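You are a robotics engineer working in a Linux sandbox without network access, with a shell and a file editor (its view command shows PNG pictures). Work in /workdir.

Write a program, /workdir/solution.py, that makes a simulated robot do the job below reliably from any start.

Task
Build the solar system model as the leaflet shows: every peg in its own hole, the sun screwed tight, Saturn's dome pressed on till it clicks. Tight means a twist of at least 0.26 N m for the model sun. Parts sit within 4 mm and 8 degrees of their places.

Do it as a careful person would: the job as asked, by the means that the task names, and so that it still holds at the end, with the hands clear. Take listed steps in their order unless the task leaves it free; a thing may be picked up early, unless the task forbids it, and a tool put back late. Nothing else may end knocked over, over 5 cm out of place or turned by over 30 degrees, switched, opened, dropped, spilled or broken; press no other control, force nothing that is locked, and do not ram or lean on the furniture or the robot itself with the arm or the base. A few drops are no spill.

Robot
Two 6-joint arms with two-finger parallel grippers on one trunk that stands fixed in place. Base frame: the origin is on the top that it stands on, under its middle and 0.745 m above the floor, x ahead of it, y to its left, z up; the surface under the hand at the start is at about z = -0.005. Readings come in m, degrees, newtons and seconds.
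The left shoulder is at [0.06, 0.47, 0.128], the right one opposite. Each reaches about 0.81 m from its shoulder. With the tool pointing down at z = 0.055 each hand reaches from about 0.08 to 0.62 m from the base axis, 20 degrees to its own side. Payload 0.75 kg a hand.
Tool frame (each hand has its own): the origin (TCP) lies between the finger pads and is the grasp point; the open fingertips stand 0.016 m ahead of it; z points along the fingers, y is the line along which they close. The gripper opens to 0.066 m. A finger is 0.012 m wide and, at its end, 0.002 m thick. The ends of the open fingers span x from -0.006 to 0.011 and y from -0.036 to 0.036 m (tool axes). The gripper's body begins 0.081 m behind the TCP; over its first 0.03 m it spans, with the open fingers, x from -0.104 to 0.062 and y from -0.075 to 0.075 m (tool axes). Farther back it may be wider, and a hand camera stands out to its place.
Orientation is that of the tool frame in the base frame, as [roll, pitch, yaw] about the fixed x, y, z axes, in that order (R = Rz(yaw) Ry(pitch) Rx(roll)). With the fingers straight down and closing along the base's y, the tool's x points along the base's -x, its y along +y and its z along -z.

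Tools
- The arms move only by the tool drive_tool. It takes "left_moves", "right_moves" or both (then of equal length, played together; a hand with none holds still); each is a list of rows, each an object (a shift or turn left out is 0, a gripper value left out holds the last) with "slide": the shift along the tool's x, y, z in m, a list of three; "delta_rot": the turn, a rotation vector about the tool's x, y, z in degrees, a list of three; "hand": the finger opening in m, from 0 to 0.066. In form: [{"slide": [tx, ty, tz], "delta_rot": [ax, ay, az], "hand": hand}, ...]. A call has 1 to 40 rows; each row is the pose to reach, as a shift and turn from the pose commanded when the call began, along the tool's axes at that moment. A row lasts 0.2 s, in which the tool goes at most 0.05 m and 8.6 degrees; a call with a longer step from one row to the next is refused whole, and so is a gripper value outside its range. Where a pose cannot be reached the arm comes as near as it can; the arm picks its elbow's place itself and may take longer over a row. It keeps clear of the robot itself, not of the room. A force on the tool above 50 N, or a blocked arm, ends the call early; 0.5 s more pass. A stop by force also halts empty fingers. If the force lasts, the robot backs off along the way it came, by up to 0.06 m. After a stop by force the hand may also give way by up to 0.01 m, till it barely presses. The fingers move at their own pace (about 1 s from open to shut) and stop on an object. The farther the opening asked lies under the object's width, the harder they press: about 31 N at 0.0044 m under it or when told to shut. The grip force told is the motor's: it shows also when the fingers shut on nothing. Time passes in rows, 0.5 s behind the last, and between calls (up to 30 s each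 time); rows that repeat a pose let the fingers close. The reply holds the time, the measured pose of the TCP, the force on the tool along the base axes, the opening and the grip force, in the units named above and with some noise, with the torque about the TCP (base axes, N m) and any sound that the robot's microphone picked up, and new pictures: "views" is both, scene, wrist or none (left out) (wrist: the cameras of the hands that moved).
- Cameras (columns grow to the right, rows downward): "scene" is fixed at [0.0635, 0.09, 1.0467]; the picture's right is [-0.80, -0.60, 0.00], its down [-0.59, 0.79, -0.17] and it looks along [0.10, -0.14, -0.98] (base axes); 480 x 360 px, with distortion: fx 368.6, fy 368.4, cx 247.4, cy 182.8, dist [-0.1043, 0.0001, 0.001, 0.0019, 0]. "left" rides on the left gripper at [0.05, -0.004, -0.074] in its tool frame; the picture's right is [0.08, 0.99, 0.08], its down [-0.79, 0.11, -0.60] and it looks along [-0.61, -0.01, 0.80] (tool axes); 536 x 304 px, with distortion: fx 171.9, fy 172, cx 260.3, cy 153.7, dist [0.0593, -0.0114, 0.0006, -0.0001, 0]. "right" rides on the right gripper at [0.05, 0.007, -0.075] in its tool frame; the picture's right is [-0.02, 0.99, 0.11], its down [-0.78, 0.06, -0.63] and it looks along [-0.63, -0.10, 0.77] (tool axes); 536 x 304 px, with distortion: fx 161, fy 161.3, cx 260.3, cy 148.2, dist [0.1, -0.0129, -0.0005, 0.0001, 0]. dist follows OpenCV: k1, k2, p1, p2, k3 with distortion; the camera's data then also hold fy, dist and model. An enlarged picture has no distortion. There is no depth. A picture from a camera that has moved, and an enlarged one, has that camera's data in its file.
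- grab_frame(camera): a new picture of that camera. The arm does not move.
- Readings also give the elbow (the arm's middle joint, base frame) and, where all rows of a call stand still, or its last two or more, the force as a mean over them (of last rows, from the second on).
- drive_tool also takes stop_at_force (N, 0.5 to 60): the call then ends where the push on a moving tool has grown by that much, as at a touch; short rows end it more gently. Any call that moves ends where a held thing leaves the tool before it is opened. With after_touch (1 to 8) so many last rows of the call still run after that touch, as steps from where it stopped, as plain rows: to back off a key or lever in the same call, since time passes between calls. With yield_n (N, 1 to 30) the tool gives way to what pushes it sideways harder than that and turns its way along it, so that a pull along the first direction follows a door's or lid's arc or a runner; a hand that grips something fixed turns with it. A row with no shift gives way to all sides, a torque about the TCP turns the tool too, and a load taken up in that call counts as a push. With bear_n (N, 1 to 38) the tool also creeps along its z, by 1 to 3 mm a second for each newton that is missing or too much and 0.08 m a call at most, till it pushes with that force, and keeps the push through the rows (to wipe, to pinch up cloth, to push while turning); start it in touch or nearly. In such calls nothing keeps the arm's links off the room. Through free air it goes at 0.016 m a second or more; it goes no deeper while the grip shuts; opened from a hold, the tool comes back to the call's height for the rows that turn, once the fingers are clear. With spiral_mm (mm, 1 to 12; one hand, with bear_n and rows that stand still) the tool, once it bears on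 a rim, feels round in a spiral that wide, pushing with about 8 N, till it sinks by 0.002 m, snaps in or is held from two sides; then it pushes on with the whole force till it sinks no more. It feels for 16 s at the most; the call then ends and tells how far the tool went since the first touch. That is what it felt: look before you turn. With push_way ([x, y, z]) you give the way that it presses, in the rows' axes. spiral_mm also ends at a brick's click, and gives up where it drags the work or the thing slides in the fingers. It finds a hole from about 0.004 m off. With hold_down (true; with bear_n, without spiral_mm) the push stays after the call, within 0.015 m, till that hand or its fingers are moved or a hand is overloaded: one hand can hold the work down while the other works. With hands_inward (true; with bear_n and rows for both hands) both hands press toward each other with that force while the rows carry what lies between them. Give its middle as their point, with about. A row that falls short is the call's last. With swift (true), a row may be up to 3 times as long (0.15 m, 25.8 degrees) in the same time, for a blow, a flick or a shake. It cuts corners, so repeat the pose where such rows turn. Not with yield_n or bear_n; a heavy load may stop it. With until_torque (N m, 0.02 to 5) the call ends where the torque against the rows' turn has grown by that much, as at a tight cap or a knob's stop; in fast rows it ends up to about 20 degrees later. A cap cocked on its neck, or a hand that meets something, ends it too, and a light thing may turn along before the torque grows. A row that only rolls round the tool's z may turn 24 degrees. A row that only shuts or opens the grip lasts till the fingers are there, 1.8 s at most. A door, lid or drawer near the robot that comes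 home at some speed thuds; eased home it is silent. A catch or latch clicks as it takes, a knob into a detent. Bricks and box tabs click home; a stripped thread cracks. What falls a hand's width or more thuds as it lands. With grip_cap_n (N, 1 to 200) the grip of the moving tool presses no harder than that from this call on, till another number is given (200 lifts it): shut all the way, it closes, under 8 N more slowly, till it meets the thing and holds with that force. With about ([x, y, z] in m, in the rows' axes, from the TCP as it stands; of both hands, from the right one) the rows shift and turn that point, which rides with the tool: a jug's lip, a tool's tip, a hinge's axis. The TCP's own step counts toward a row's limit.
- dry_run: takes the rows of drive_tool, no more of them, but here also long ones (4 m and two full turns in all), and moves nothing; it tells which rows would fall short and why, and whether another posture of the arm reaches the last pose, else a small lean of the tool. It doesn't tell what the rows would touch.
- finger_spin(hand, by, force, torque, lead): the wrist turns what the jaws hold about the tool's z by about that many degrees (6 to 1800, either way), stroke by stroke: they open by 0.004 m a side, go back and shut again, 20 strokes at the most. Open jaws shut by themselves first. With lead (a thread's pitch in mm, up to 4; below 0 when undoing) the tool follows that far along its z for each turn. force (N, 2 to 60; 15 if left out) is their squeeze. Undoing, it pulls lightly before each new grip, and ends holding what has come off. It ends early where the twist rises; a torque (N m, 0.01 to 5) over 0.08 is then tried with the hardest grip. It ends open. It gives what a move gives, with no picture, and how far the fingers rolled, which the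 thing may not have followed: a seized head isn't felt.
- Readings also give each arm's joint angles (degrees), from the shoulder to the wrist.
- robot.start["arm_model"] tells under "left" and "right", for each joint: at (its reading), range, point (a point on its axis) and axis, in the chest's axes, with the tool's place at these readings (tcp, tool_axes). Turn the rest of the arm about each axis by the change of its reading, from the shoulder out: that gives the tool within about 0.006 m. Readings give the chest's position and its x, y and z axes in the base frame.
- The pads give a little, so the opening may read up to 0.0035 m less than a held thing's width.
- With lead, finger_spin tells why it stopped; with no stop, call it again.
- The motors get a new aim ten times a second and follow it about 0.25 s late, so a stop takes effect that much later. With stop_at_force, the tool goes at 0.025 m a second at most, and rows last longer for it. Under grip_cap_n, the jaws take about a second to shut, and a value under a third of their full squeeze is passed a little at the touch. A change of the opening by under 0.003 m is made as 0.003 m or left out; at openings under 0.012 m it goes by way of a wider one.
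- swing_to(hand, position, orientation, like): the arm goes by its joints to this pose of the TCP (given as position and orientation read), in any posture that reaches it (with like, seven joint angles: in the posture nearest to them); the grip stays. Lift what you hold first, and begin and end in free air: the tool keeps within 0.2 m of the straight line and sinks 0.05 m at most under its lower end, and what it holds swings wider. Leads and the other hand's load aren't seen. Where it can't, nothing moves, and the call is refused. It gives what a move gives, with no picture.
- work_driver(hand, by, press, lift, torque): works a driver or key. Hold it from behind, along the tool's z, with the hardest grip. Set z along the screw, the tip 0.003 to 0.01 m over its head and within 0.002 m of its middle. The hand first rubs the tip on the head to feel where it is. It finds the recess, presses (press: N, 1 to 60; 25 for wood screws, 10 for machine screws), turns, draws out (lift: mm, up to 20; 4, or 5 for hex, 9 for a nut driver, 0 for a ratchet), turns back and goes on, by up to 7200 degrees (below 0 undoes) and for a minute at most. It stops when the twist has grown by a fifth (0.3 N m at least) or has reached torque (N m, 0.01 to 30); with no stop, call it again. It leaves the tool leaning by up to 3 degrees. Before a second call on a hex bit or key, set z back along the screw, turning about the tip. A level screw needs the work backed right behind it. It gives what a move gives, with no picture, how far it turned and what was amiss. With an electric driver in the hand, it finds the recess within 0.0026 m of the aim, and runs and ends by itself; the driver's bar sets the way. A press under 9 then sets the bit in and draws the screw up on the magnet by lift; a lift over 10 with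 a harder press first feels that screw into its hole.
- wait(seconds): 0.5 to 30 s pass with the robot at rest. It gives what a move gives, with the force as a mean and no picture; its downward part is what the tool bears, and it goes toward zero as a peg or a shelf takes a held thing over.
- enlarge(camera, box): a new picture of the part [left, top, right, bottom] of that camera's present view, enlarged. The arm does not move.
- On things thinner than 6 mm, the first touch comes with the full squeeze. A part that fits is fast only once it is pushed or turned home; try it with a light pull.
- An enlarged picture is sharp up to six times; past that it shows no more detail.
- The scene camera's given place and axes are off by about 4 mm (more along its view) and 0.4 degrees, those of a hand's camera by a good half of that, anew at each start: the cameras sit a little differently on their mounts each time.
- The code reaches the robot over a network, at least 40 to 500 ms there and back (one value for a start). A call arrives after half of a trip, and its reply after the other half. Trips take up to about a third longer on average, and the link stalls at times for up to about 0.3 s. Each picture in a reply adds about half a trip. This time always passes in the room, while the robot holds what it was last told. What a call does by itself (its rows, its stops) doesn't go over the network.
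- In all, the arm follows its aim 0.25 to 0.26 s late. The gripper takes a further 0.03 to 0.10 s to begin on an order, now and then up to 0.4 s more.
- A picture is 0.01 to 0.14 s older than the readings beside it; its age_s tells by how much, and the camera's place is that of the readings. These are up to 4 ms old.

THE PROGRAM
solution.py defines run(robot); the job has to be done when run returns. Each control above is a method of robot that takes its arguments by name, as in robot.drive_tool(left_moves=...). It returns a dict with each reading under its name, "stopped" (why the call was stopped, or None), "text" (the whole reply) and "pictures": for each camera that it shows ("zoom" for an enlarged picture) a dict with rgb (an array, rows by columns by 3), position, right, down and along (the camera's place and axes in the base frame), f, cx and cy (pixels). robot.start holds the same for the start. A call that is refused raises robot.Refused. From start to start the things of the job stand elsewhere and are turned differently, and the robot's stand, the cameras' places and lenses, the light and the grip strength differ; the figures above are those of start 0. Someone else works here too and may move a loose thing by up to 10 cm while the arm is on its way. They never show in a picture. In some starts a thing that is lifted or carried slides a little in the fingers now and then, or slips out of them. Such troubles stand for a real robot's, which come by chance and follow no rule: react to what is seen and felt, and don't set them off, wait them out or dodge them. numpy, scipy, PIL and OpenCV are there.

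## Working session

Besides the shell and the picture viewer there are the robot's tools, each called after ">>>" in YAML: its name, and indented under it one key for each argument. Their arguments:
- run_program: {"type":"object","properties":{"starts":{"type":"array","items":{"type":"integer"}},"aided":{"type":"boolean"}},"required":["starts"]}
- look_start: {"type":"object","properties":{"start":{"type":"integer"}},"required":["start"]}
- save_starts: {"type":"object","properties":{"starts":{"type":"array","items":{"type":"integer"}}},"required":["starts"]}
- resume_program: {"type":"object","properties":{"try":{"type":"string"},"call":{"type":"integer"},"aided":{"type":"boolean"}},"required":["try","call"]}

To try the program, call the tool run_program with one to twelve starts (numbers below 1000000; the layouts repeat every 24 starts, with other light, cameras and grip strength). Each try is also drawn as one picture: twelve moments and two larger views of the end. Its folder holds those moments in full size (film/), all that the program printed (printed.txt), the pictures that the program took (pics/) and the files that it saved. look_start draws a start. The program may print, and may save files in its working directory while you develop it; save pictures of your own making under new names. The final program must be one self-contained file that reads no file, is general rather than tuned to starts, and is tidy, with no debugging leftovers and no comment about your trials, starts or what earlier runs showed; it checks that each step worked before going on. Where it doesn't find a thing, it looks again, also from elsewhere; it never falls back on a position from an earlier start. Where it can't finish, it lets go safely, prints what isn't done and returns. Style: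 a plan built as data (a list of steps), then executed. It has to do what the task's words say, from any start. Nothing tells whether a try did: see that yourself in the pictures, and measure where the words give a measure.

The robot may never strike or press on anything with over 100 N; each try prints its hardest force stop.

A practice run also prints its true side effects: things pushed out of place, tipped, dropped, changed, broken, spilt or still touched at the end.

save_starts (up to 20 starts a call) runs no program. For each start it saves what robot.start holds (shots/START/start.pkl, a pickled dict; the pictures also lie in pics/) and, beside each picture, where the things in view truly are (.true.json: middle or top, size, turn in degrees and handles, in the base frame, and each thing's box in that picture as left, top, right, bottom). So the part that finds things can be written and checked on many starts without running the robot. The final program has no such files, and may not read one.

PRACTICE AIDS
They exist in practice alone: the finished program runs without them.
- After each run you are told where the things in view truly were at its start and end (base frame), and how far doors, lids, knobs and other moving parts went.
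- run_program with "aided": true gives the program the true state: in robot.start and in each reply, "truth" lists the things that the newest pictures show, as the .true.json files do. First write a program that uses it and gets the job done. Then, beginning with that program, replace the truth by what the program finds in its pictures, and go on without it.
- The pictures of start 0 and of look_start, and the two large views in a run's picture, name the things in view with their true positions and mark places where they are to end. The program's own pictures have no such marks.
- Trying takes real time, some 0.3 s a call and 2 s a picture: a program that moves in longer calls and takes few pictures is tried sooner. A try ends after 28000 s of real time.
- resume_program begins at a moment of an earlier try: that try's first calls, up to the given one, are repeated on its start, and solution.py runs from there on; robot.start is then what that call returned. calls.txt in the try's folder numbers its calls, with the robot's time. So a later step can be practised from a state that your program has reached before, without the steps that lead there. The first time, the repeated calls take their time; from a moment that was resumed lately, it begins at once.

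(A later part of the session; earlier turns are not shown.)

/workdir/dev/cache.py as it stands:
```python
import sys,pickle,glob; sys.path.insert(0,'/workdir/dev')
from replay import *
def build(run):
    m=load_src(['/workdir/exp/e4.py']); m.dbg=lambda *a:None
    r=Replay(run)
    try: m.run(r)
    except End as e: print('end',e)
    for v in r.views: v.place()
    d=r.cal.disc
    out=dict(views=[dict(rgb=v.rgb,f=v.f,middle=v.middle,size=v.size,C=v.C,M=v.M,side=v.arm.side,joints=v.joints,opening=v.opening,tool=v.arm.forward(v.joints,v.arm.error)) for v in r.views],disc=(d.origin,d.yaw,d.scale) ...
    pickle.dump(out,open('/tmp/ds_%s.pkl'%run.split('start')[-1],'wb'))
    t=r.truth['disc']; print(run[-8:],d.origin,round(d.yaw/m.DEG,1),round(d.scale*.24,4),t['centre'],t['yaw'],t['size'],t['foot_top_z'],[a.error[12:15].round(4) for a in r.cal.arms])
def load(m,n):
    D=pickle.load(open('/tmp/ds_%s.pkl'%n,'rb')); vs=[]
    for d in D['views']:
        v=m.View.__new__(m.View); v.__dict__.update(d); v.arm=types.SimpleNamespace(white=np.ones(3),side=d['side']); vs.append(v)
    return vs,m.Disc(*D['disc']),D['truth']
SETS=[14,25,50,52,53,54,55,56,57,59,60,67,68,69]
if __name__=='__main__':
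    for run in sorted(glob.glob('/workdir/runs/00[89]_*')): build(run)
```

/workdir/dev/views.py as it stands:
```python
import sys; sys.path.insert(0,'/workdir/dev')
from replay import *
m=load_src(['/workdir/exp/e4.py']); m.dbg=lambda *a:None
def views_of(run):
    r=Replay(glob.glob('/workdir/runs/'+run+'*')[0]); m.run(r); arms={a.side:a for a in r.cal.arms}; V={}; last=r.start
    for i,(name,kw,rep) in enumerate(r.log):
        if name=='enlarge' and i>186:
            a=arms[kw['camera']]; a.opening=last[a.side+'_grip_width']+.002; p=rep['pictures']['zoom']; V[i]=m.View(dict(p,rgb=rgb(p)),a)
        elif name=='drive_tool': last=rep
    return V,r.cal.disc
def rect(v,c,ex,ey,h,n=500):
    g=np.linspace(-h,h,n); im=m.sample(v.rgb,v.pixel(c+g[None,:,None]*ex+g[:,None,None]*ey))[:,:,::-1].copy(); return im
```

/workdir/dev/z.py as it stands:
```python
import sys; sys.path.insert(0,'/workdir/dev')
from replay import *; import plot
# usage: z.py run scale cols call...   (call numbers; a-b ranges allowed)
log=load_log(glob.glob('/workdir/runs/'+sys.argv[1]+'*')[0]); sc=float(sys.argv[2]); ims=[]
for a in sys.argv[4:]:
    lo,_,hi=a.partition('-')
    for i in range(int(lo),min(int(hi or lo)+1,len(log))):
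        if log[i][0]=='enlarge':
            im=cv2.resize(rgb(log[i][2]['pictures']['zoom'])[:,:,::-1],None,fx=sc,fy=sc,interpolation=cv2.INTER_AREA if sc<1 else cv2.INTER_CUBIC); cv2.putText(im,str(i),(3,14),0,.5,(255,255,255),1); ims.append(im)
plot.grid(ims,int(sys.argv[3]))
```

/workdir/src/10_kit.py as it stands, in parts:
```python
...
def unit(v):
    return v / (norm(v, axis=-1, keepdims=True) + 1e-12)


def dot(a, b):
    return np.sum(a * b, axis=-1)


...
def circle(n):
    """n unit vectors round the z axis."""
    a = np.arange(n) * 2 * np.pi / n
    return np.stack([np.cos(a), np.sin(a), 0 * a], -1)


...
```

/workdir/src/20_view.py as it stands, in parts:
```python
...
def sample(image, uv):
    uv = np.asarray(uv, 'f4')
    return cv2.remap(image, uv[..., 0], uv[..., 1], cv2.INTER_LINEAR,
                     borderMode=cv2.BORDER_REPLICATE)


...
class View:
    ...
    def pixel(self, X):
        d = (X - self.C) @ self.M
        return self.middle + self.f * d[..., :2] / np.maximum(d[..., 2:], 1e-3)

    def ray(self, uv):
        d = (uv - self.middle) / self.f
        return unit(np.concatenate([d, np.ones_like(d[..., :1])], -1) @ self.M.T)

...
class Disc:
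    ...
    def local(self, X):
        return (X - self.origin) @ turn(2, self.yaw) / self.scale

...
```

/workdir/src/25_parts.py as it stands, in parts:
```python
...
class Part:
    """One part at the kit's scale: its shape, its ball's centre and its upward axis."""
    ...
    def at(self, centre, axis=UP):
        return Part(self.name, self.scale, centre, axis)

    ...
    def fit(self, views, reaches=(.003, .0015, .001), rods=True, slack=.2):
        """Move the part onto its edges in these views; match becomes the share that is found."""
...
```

```bash
cd /workdir && cat exp/det1.py dev/plot.py exp/map.py; ls runs/015_start59 runs/015_start59/film | head -40; python3 - <<'E'
import pickle
T=pickle.load(open('dev/truths.pkl','rb'))
print(list(T.keys()))
for k,v in T[52].items(): print(k,{a:b for a,b in v.items() if a not in('box','boxes')})
E
```

```text
import sys,time; sys.path.insert(0,'/workdir/dev')
from cache import *; import plot
m=load_src()
def truth_centre(T,disc,name):
    t=T[name]; P=m.Part(name,disc.scale,None); c=np.array(t['centre'])
    if t['tilt']<5: c[2]=t['foot_top_z'][0]+P.length
    return c-T['disc']['centre']+disc.origin-[0,0,.004*disc.scale]
if __name__=='__main__':
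  for n in map(int,sys.argv[1:]):
    vs,disc,T=load(m,n); t0=time.time(); E=m.EdgeVotes(vs); t1=time.time(); o=[]
    for name in m.SHAPES:
        c=truth_centre(T,disc,name); P=m.Part(name,disc.scale,c)
        if T[name]['tilt']>5: c[2]=disc.world([0,0,-.023])[2]+P.radius
        pl=E.places(P.radius,c[2],name not in('ring','bowl'),20)
        d=[np.linalg.norm((p-c)[:2]) for s,p in pl]; k=[i for i in range(20) if d[i]<(.008 if T[name]['tilt']<5 else .025)]
        o.append(f"{name[:3]}:{k[0]}({pl[k[0]][0]:.2f}/{pl[1 if k[0]==0 else 0][0]:.2f})" if k else name+':--')
    print(n,len(E.width),f'{t1-t0:.1f} {time.time()-t1:.1f}',' '.join(o))
import numpy as np,cv2
COL=[(200,0,0),(0,150,0),(0,0,220),(0,150,200),(200,0,200),(0,0,0),(150,150,0),(120,120,120)]
def panel(series,title='',w=520,h=300,line=True):
    im=np.full((h,w,3),255,np.uint8)
    xs=np.concatenate([s[0] for s in series]);ys=np.concatenate([s[1] for s in series])
    x0,x1,y0,y1=np.nanmin(xs),np.nanmax(xs),np.nanmin(ys),np.nanmax(ys)
    f=lambda x,y:(int(50+(x-x0)/(x1-x0+1e-12)*(w-60)),int(h-20-(y-y0)/(y1-y0+1e-12)*(h-40)))
    for t in np.linspace(0,1,5):
        y=y0+t*(y1-y0);x=x0+t*(x1-x0)
        cv2.line(im,f(x0,y),f(x1,y),(225,)*3);cv2.line(im,f(x,y0),f(x,y1),(225,)*3)
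        cv2.putText(im,'%.3g'%y,(2,f(x0,y)[1]+4),0,.38,(0,0,0));cv2.putText(im,'%.3g'%x,(f(x,y0)[0]-20,h-5),0,.38,(0,0,0))
    for k,(x,y) in enumerate(series):
        P=[f(a,b) for a,b in zip(x,y) if np.isfinite(a+b)]
        for p in P: cv2.circle(im,p,2,COL[k%8],-1)
        if line: cv2.polylines(im,[np.array(P)],False,COL[k%8],1,cv2.LINE_AA)
    cv2.putText(im,title,(60,13),0,.45,(0,0,0)); return im
def grid(ims,cols,f='/tmp/m.png'):
    ims=list(ims)
    H=max(i.shape[0] for i in ims);W=max(i.shape[1] for i in ims)
    ims=[np.pad(i,((0,H-i.shape[0]),(0,W-i.shape[1]),(0,0))) for i in ims]
    while len(ims)%cols: ims.append(ims[0]*0)
    cv2.imwrite(f,np.vstack([np.hstack(ims[i:i+cols]) for i in range(0,len(ims),cols)]))
import sys; sys.path.insert(0,'/workdir/dev')
from cache import *; import plot
m=load_src(); ims=[]
for n in map(int,sys.argv[1:]):
    vs,disc,T=load(m,n)
    ys=np.arange(.55,-.55,-.0014); xs=np.arange(.66,-.05,-.0014)
    X=np.stack(np.broadcast_arrays(xs[:,None],ys[None,:],disc.origin[2]-.008),-1)
    im=np.zeros(X.shape,'u1'); best=np.zeros(X.shape[:2])
    for v in vs:
        w=-m.unit(X-v.C)[...,2]*v.shows(X); ok=w>best; best[ok]=w[ok]; im[ok]=m.sample(v.rgb,v.pixel(X))[ok]
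    im=im[:,:,::-1].copy(); cv2.putText(im,str(n),(5,20),0,.6,(255,255,255),2); ims.append(im)
plot.grid(ims,2)
runs/015_start59:
calls.txt
dbg.txt
film
film.png
log.pkl
pics
printed.txt
solution.py

runs/015_start59/film:
00_0s.png
01_18s.png
02_34s.png
03_50s.png
04_68s.png
05_83s.png
06_105s.png
07_125s.png
08_146s.png
09_175s.png
10_207s.png
11_242s.png
[14, 25, 50, 52, 53, 54, 55, 56, 57, 59, 60, 67, 68, 69, 1000, 1001, 1002, 1003, 1004, 1005, 1006, 1007, 1008, 1009, 1010, 1011, 1012, 1013, 1014, 1015, 1016, 1017, 1018, 1019, 1020, 1021, 1022, 1023, 1024, 1025, 1026, 1027, 1048, 1049]
venus {'name': 'model venus', 'centre': [0.343, 0.201, 0.031], 'size': [0.021, 0.021, 0.055], 'yaw': -51.0, 'tilt': 0, 'foot_top_z': [0.004, 0.059]}
earth {'name': 'model earth', 'centre': [0.173, -0.219, 0.026], 'size': [0.023, 0.023, 0.057], 'yaw': 177.0, 'tilt': 0, 'foot_top_z': [-0.002, 0.055]}
mars {'name': 'model mars', 'centre': [0.296, 0.3, 0.024], 'size': [0.018, 0.018, 0.053], 'yaw': -174.0, 'tilt': 0, 'foot_top_z': [-0.002, 0.051]}
jupiter {'name': 'model jupiter', 'centre': [0.307, -0.209, 0.039], 'size': [0.04, 0.04, 0.071], 'yaw': 28.0, 'tilt': 0, 'foot_top_z': [0.004, 0.074]}
bowl {'name': 'saturn bowl', 'centre': [0.449, 0.154, 0.033], 'size': [0.033, 0.033, 0.059], 'yaw': -48.0, 'tilt': 0, 'foot_top_z': [0.004, 0.062]}
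uranus {'name': 'model uranus', 'centre': [0.129, 0.024, 0.029], 'size': [0.029, 0.029, 0.061], 'yaw': -75.0, 'tilt': 0, 'foot_top_z': [-0.002, 0.059]}
neptune {'name': 'model neptune', 'centre': [0.455, 0.224, 0.034], 'size': [0.028, 0.028, 0.061], 'yaw': 54.0, 'tilt': 0, 'foot_top_z': [0.004, 0.064]}
moon {'name': 'model moon', 'centre': [0.203, 0.197, 0.028], 'size': [0.013, 0.013, 0.049], 'yaw': 173.0, 'tilt': 0, 'foot_top_z': [0.004, 0.053]}
ring {'name': 'saturn ring', 'centre': [0.303, -0.303, 0.017], 'size': [0.054, 0.054, 0.004], 'yaw': 73.0, 'tilt': 0, 'foot_top_z': [0.015, 0.019]}
sun {'name': 'model sun', 'centre': [0.372, -0.25, 0.033], 'size': [0.048, 0.048, 0.058], 'yaw': 160.0, 'tilt': 0, 'foot_top_z': [0.004, 0.062]}
dome {'name': 'saturn dome', 'centre': [0.384, -0.306, 0.027], 'size': [0.031, 0.033, 0.02], 'yaw': -92.0, 'tilt': 0, 'foot_top_z': [0.017, 0.037]}
disc {'name': 'orbit disc', 'centre': [0.316, -0.045, 0.019], 'size': [0.23, 0.23, 0.031], 'yaw': -92.0, 'tilt': 0, 'foot_top_z': [0.004, 0.034]}
board {'name': 'cream work board', 'centre': [0.316, -0.045, 0.01], 'size': [0.633, 0.268, 0.025], 'yaw': -92.0, 'tilt': 0, 'foot_top_z': [-0.002, 0.023]}
t-shirt {'name': 'pink t-shirt', 'centre': [0.332, -0.521, 0.03], 'corners': [[0.379, -0.423, 0.0], [0.23, -0.588, 0.002], [0.278, -0.62, 0.002], [0.451, -0.477, 0.006]], 'top_z': 0.109, 'own_corners': [[0.334, -0.6, -0.001], [0.328, -0.527, -0.001], [0.432, -0.474, -0.001], [0.253, -0.573, -0.001]], 'lies_open': 0.2, 'neck': [0.357, -0.438, 0.003]}
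leaflet {'name': 'solar system leaflet', 'centre': [0.586, -0.029, 0.131], 'size': [0.42, 0.193, 0.265], 'yaw': -92.0, 'tilt': 0, 'foot_top_z': [-0.002, 0.263]}
mercury {'name': 'model mercury', 'centre': [0.161, -0.286, 0.023], 'size': [0.015, 0.015, 0.051], 'yaw': 160.0, 'tilt': 0, 'foot_top_z': [-0.002, 0.049]}
```

View /workdir/start0/pics/000_scene.png

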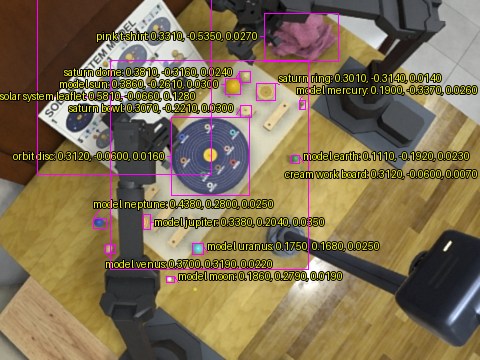

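```bash
cd /workdir && python3 exp/map.py 50 53 57 69
```

```text
(no output)
```

View /tmp/m.png

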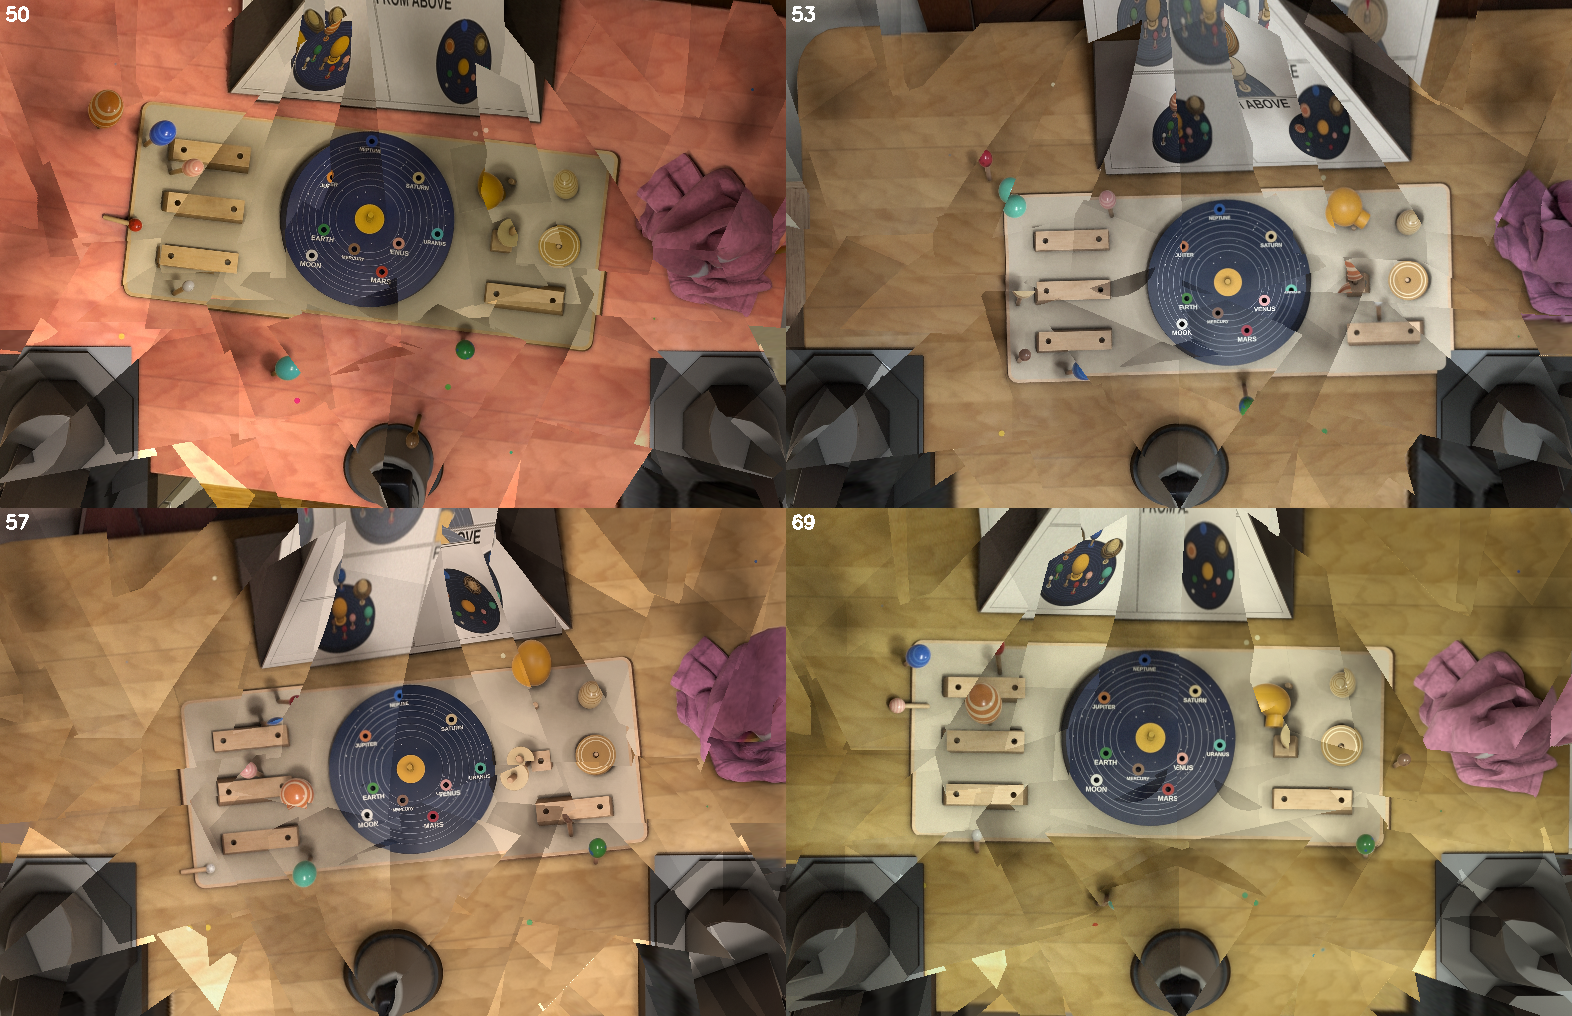

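```bash
cd /workdir && python3 - <<'E' | cut -c1-220
import pickle,numpy as np
T=pickle.load(open('dev/truths.pkl','rb'))
names=set(v['name'] for t in T.values() for v in t.values()); print(names)
def loc(t,n):
    d=t['disc']; a=np.radians(d['yaw']); R=np.array([[np.cos(a),-np.sin(a)],[np.sin(a),np.cos(a)]])
    return ((np.array(t[n]['centre'])-d['centre'])[:2]@R*1000).round().astype(int).tolist()
for g in ([1001,1025,1049,25],[1002,1026,50],[1004,52]):
    for k in g: print(k,T[k]['disc']['centre'],[(n[:3],loc(T[k],n),T[k][n]['tilt']) for n in ('sun','mars','neptune','bowl','leaflet') if n in T[k]])
far=[(k,n,loc(t,n),loc(t,'leaflet')) for k,t in T.items() for n in t if n not in('leaflet','t-shirt') and 'leaflet' in t and loc(t,n)[1]>135]
for f in far: print(f)
print(sorted((round(np.hypot(*t[n]['centre'][:2]),3),n,k) for k,t in T.items() for n in t)[:8])
print(sorted((round(t[n]['centre'][0],3),round(t[n]['centre'][1],3),n,k) for k,t in T.items() for n in t)[:8])
print(sorted((round(np.hypot(t[n]['centre'][0]-.06,abs(t[n]['centre'][1])-.47),3),n,k) for k,t in T.items() for n in t if n!='t-shirt')[:8])
E
```

```text
{'saturn bowl', 'model venus', 'saturn ring', 'model sun', 'cream work board', 'model earth', 'model mercury', 'model neptune', 'model moon', 'model mars', 'solar system leaflet', 'pink t-shirt', 'model jupiter', 'saturn
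1001 [0.301, -0.012, 0.012] [('sun', [177, 108], 73), ('mar', [-342, 46], 0), ('nep', [-205, 17], 0), ('bow', [180, 37], 0), ('lea', [51, 261], 0)]
1025 [0.301, -0.012, 0.012] [('sun', [183, 105], 73), ('mar', [-342, 46], 0), ('nep', [-206, 17], 0), ('bow', [180, 37], 0), ('lea', [51, 261], 0)]
1049 [0.301, -0.012, 0.012] [('sun', [191, 101], 73), ('mar', [-342, 46], 0), ('nep', [-206, 17], 0), ('bow', [180, 37], 0), ('lea', [51, 261], 0)]
25 [0.301, -0.012, 0.012] [('sun', [183, 105], 73), ('mar', [-342, 46], 0), ('nep', [-206, 17], 0), ('bow', [180, 37], 0), ('lea', [51, 261], 0)]
1002 [0.35, 0.037, 0.019] [('sun', [169, 59], 0), ('mar', [-319, -43], 78), ('nep', [-318, 76], 0), ('bow', [190, -5], 0), ('lea', [6, 269], 0)]
1026 [0.35, 0.037, 0.019] [('sun', [169, 59], 0), ('mar', [-330, -41], 74), ('nep', [-318, 76], 0), ('bow', [190, -5], 0), ('lea', [6, 269], 0)]
50 [0.35, 0.037, 0.019] [('sun', [169, 59], 0), ('mar', [-341, -39], 74), ('nep', [-318, 76], 0), ('bow', [190, -5], 0), ('lea', [6, 269], 0)]
1004 [0.316, -0.045, 0.019] [('sun', [202, 63], 0), ('mar', [-344, -33], 0), ('nep', [-274, 129], 0), ('bow', [-204, 126], 0), ('lea', [-25, 269], 0)]
52 [0.316, -0.045, 0.019] [('sun', [203, 63], 0), ('mar', [-344, -32], 0), ('nep', [-274, 130], 0), ('bow', [-204, 126], 0), ('lea', [-25, 269], 0)]
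(25, 'venus', [-227, 143], [51, 261])
(53, 'mars', [-330, 166], [44, 261])
(54, 'sun', [181, 141], [-9, 273])
(55, 'mars', [-262, 154], [57, 271])
(56, 'neptune', [-325, 149], [17, 273])
(67, 'neptune', [-299, 160], [15, 272])
(1000, 'mars', [-181, 142], [1, 269])
(1001, 'venus', [-227, 154], [51, 261])
(1005, 'mars', [-330, 166], [43, 261])
(1006, 'sun', [181, 140], [-9, 273])
(1007, 'mars', [-262, 154], [57, 271])
(1008, 'neptune', [-325, 149], [17, 273])
(1013, 'venus', [-221, 142], [-1, 264])
(1016, 'venus', [-158, 140], [0, 265])
(1017, 'mars', [-343, 136], [-1, 265])
(1019, 'neptune', [-299, 160], [15, 272])
(1024, 'mars', [-181, 142], [1, 269])
(1025, 'venus', [-227, 143], [51, 261])
(1048, 'mars', [-181, 142], [0, 269])
(1049, 'venus', [-227, 154], [51, 261])
[(np.float64(0.075), 'mercury', 50), (np.float64(0.075), 'mercury', 1002), (np.float64(0.075), 'mercury', 1026), (np.float64(0.104), 'uranus', 25), (np.float64(0.104), 'uranus', 1001), (np.float64(0.104), 'uranus', 1025)
[(0.067, -0.033, 'mercury', 50), (0.067, -0.033, 'mercury', 1002), (0.067, -0.033, 'mercury', 1026), (0.099, 0.075, 'uranus', 1017), (0.104, 0.006, 'uranus', 25), (0.104, 0.006, 'uranus', 1001), (0.104, 0.006, 'uranus', 
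[(np.float64(0.13), 'mercury', 1013), (np.float64(0.134), 'moon', 1017), (np.float64(0.143), 'moon', 14), (np.float64(0.143), 'moon', 1014), (np.float64(0.158), 'mercury', 55), (np.float64(0.158), 'mercury', 1007), (np.f
```

```bash
cd /workdir && grep -n "enlarge" runs/015_start59/calls.txt | tail -45 | cut -c1-60 | tr '\n' ';' ; python3 dev/z.py 015 .42 7 187-400
```

```text
182:182 110.3 s enlarge;183:183 110.4 s enlarge;184:184 110.6 s enlarge;185:185 110.8 s enlarge;193:193 131.8 s enlarge;199:199 141.1 s enlarge;200:200 141.3 s enlarge;201:201 141.5 s enlarge;205:205 146.6 s enlarge;206:206 146.8 s enlarge;209:209 149.7 s enlarge;212:212 151.9 s enlarge;214:214 153.7 s enlarge;215:215 153.9 s enlarge;220:220 161.7 s enlarge;226:226 171.8 s enlarge;227:227 172.0 s enlarge;228:228 172.2 s enlarge;232:232 176.1 s enlarge;233:233 176.3 s enlarge;236:236 179.2 s enlarge;239:239 181.4 s enlarge;241:241 183.2 s enlarge;242:242 183.4 s enlarge;247:247 190.9 s enlarge;253:253 200.4 s enlarge;254:254 200.6 s enlarge;255:255 200.8 s enlarge;259:259 204.9 s enlarge;260:260 205.1 s enlarge;263:263 207.9 s enlarge;265:265 209.1 s enlarge;267:267 210.5 s enlarge;269:269 212.2 s enlarge;272:272 214.4 s enlarge;274:274 216.3 s enlarge;275:275 216.4 s enlarge;281:281 224.4 s enlarge;283:283 225.8 s enlarge;285:285 227.3 s enlarge;287:287 229.1 s enlarge;289:289 231.3 s enlarge;291:291 234.9 s enlarge;293:293 236.6 s enlarge;296:296 242.3 s enlarge;
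```

View /tmp/m.png

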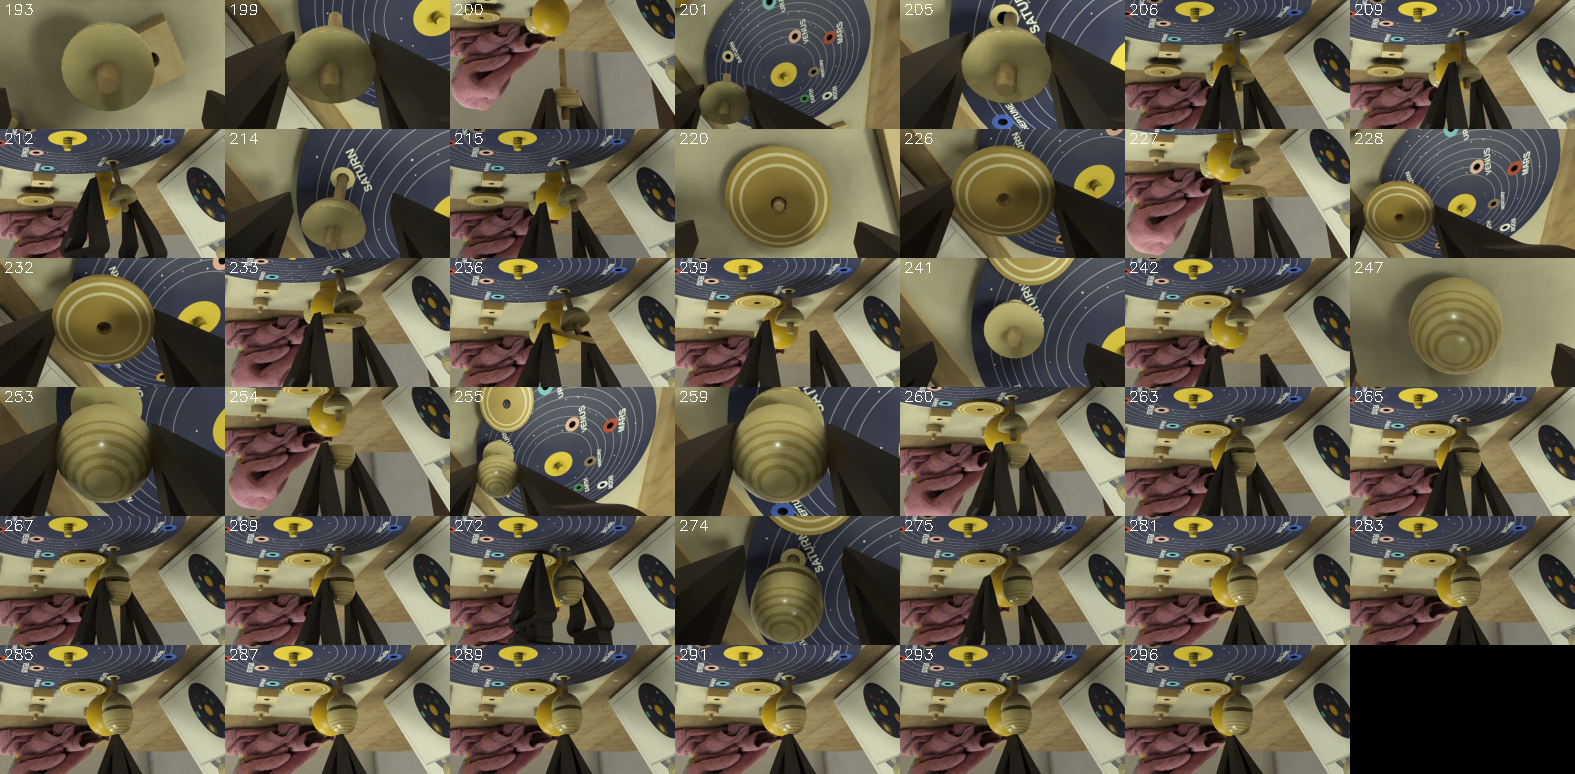

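```bash
cd /workdir && python3 dev/z.py 015 1.4 2 220 226 193 247
```

```text
(no output)
```

View /tmp/m.png

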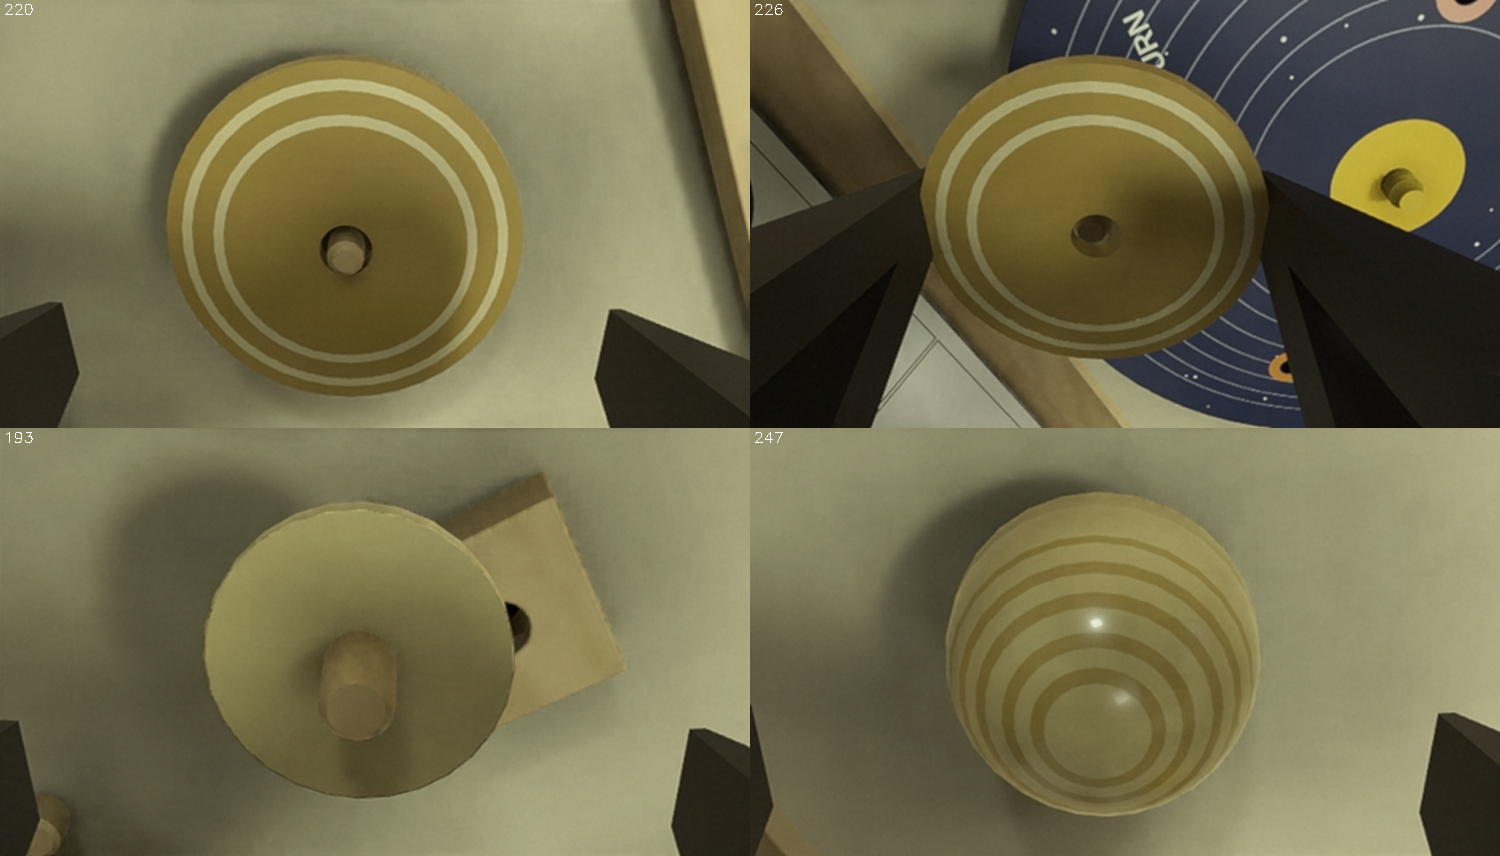

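```bash
cd /workdir && cat > exp/sh3.py <<'E'
import sys; sys.path.insert(0,'/workdir/dev')
from views import *; import plot
from scipy.optimize import least_squares
V,disc=views_of('015'); s=disc.scale; print(s)
# ring: hand-picked outer edge (top face)
v=V[220]; pts=np.array([[167,228],[523,232],[345,396],[220,350],[470,350]])/1.4
def f(x):
    r=v.ray(pts); X=v.C+r*((x[2]-v.C[2])/r[:,2])[:,None]; return np.linalg.norm((X-x)[:,:2],axis=1)-.028*s
c=v.C+v.ray(np.array([345,250])/1.4)*.13; c=least_squares(f,c).x; print(f(c))
rr=np.arange(.002,.031,.0001)
def prof(c): return m.sample(v.rgb,v.pixel(c+s*rr[:,None,None]*m.circle(90))).astype(float).mean(2)
from scipy.optimize import minimize
r=minimize(lambda d:-np.sum(np.diff(prof(c+[d[0]*1e-3,d[1]*1e-3,0]).mean(1))**2),[0,0],method='Nelder-Mead',options=dict(initial_simplex=[[0,0],[.3,0],[0,.3]])); c=c+[r.x[0]*1e-3,r.x[1]*1e-3,0]
p=prof(c).mean(1); d=np.diff(p); print([(round(rr[i]*1000+.05,2),round(d[i],1)) for i in range(1,len(d)-1) if abs(d[i])>2 and abs(d[i])>=abs(d[i-1]) and abs(d[i])>abs(d[i+1])], disc.local(c))
v=V[247]; P=m.Part('dome',s,v.C+v.ray(np.array([353,232])/1.4)*.12)
pts=np.array([[196,230],[510,232],[353,388],[245,345],[462,345]])/1.4
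c=least_squares(lambda x:np.linalg.norm(np.cross(v.ray(pts),x-v.C),axis=1)-.017*s,P.centre).x
P=P.at(c).fit([v],(.0006,.0005),slack=.001); print(P.match,disc.local(P.centre))
lat=np.arange(-5,90,.25)*m.DEG; X=P.centre+.017*s*(np.cos(lat)[:,None,None]*m.circle(90)+np.sin(lat)[:,None,None]*m.UP)
w=m.dot(m.unit(X-P.centre),m.unit(v.C-X))>.4
p=(m.sample(v.rgb,v.pixel(X))[...,2]*w).sum(1)/(w.sum(1)+1e-9); d=np.convolve(np.diff(p),np.ones(3),'same')
print([(round(lat[i]/m.DEG,1),round(d[i],1)) for i in range(2,len(d)-2) if abs(d[i])>4 and abs(d[i])==abs(d[i-2:i+3]).max()])
E
python3 exp/sh3.py
```

```text
0.9661524143050166
[-0.0003  0.0002 -0.0002  0.0005 -0.0001]
[(np.float64(2.35), np.float64(-2.1)), (np.float64(3.05), np.float64(-4.4)), (np.float64(3.65), np.float64(-3.0)), (np.float64(4.15), np.float64(9.4)), (np.float64(19.25), np.float64(11.6)), (np.float64(20.75), np.float64(-11.7)), (np.float64(24.05), np.float64(12.8)), (np.float64(25.55), np.float64(-12.4)), (np.float64(27.75), np.float64(2.5))] [ 0.2722 -0.0061  0.0004]
0.7816091954022989 [ 0.2705  0.0799 -0.0019]
[(np.float64(5.5), np.float64(82.5)), (np.float64(20.5), np.float64(-12.6)), (np.float64(23.8), np.float64(12.2)), (np.float64(31.5), np.float64(-14.1)), (np.float64(36.0), np.float64(13.8)), (np.float64(42.8), np.float64(-15.2)), (np.float64(47.8), np.float64(13.9)), (np.float64(55.8), np.float64(-12.7)), (np.float64(60.8), np.float64(12.8)), (np.float64(67.0), np.float64(-13.5)), (np.float64(72.0), np.float64(13.9))]
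```

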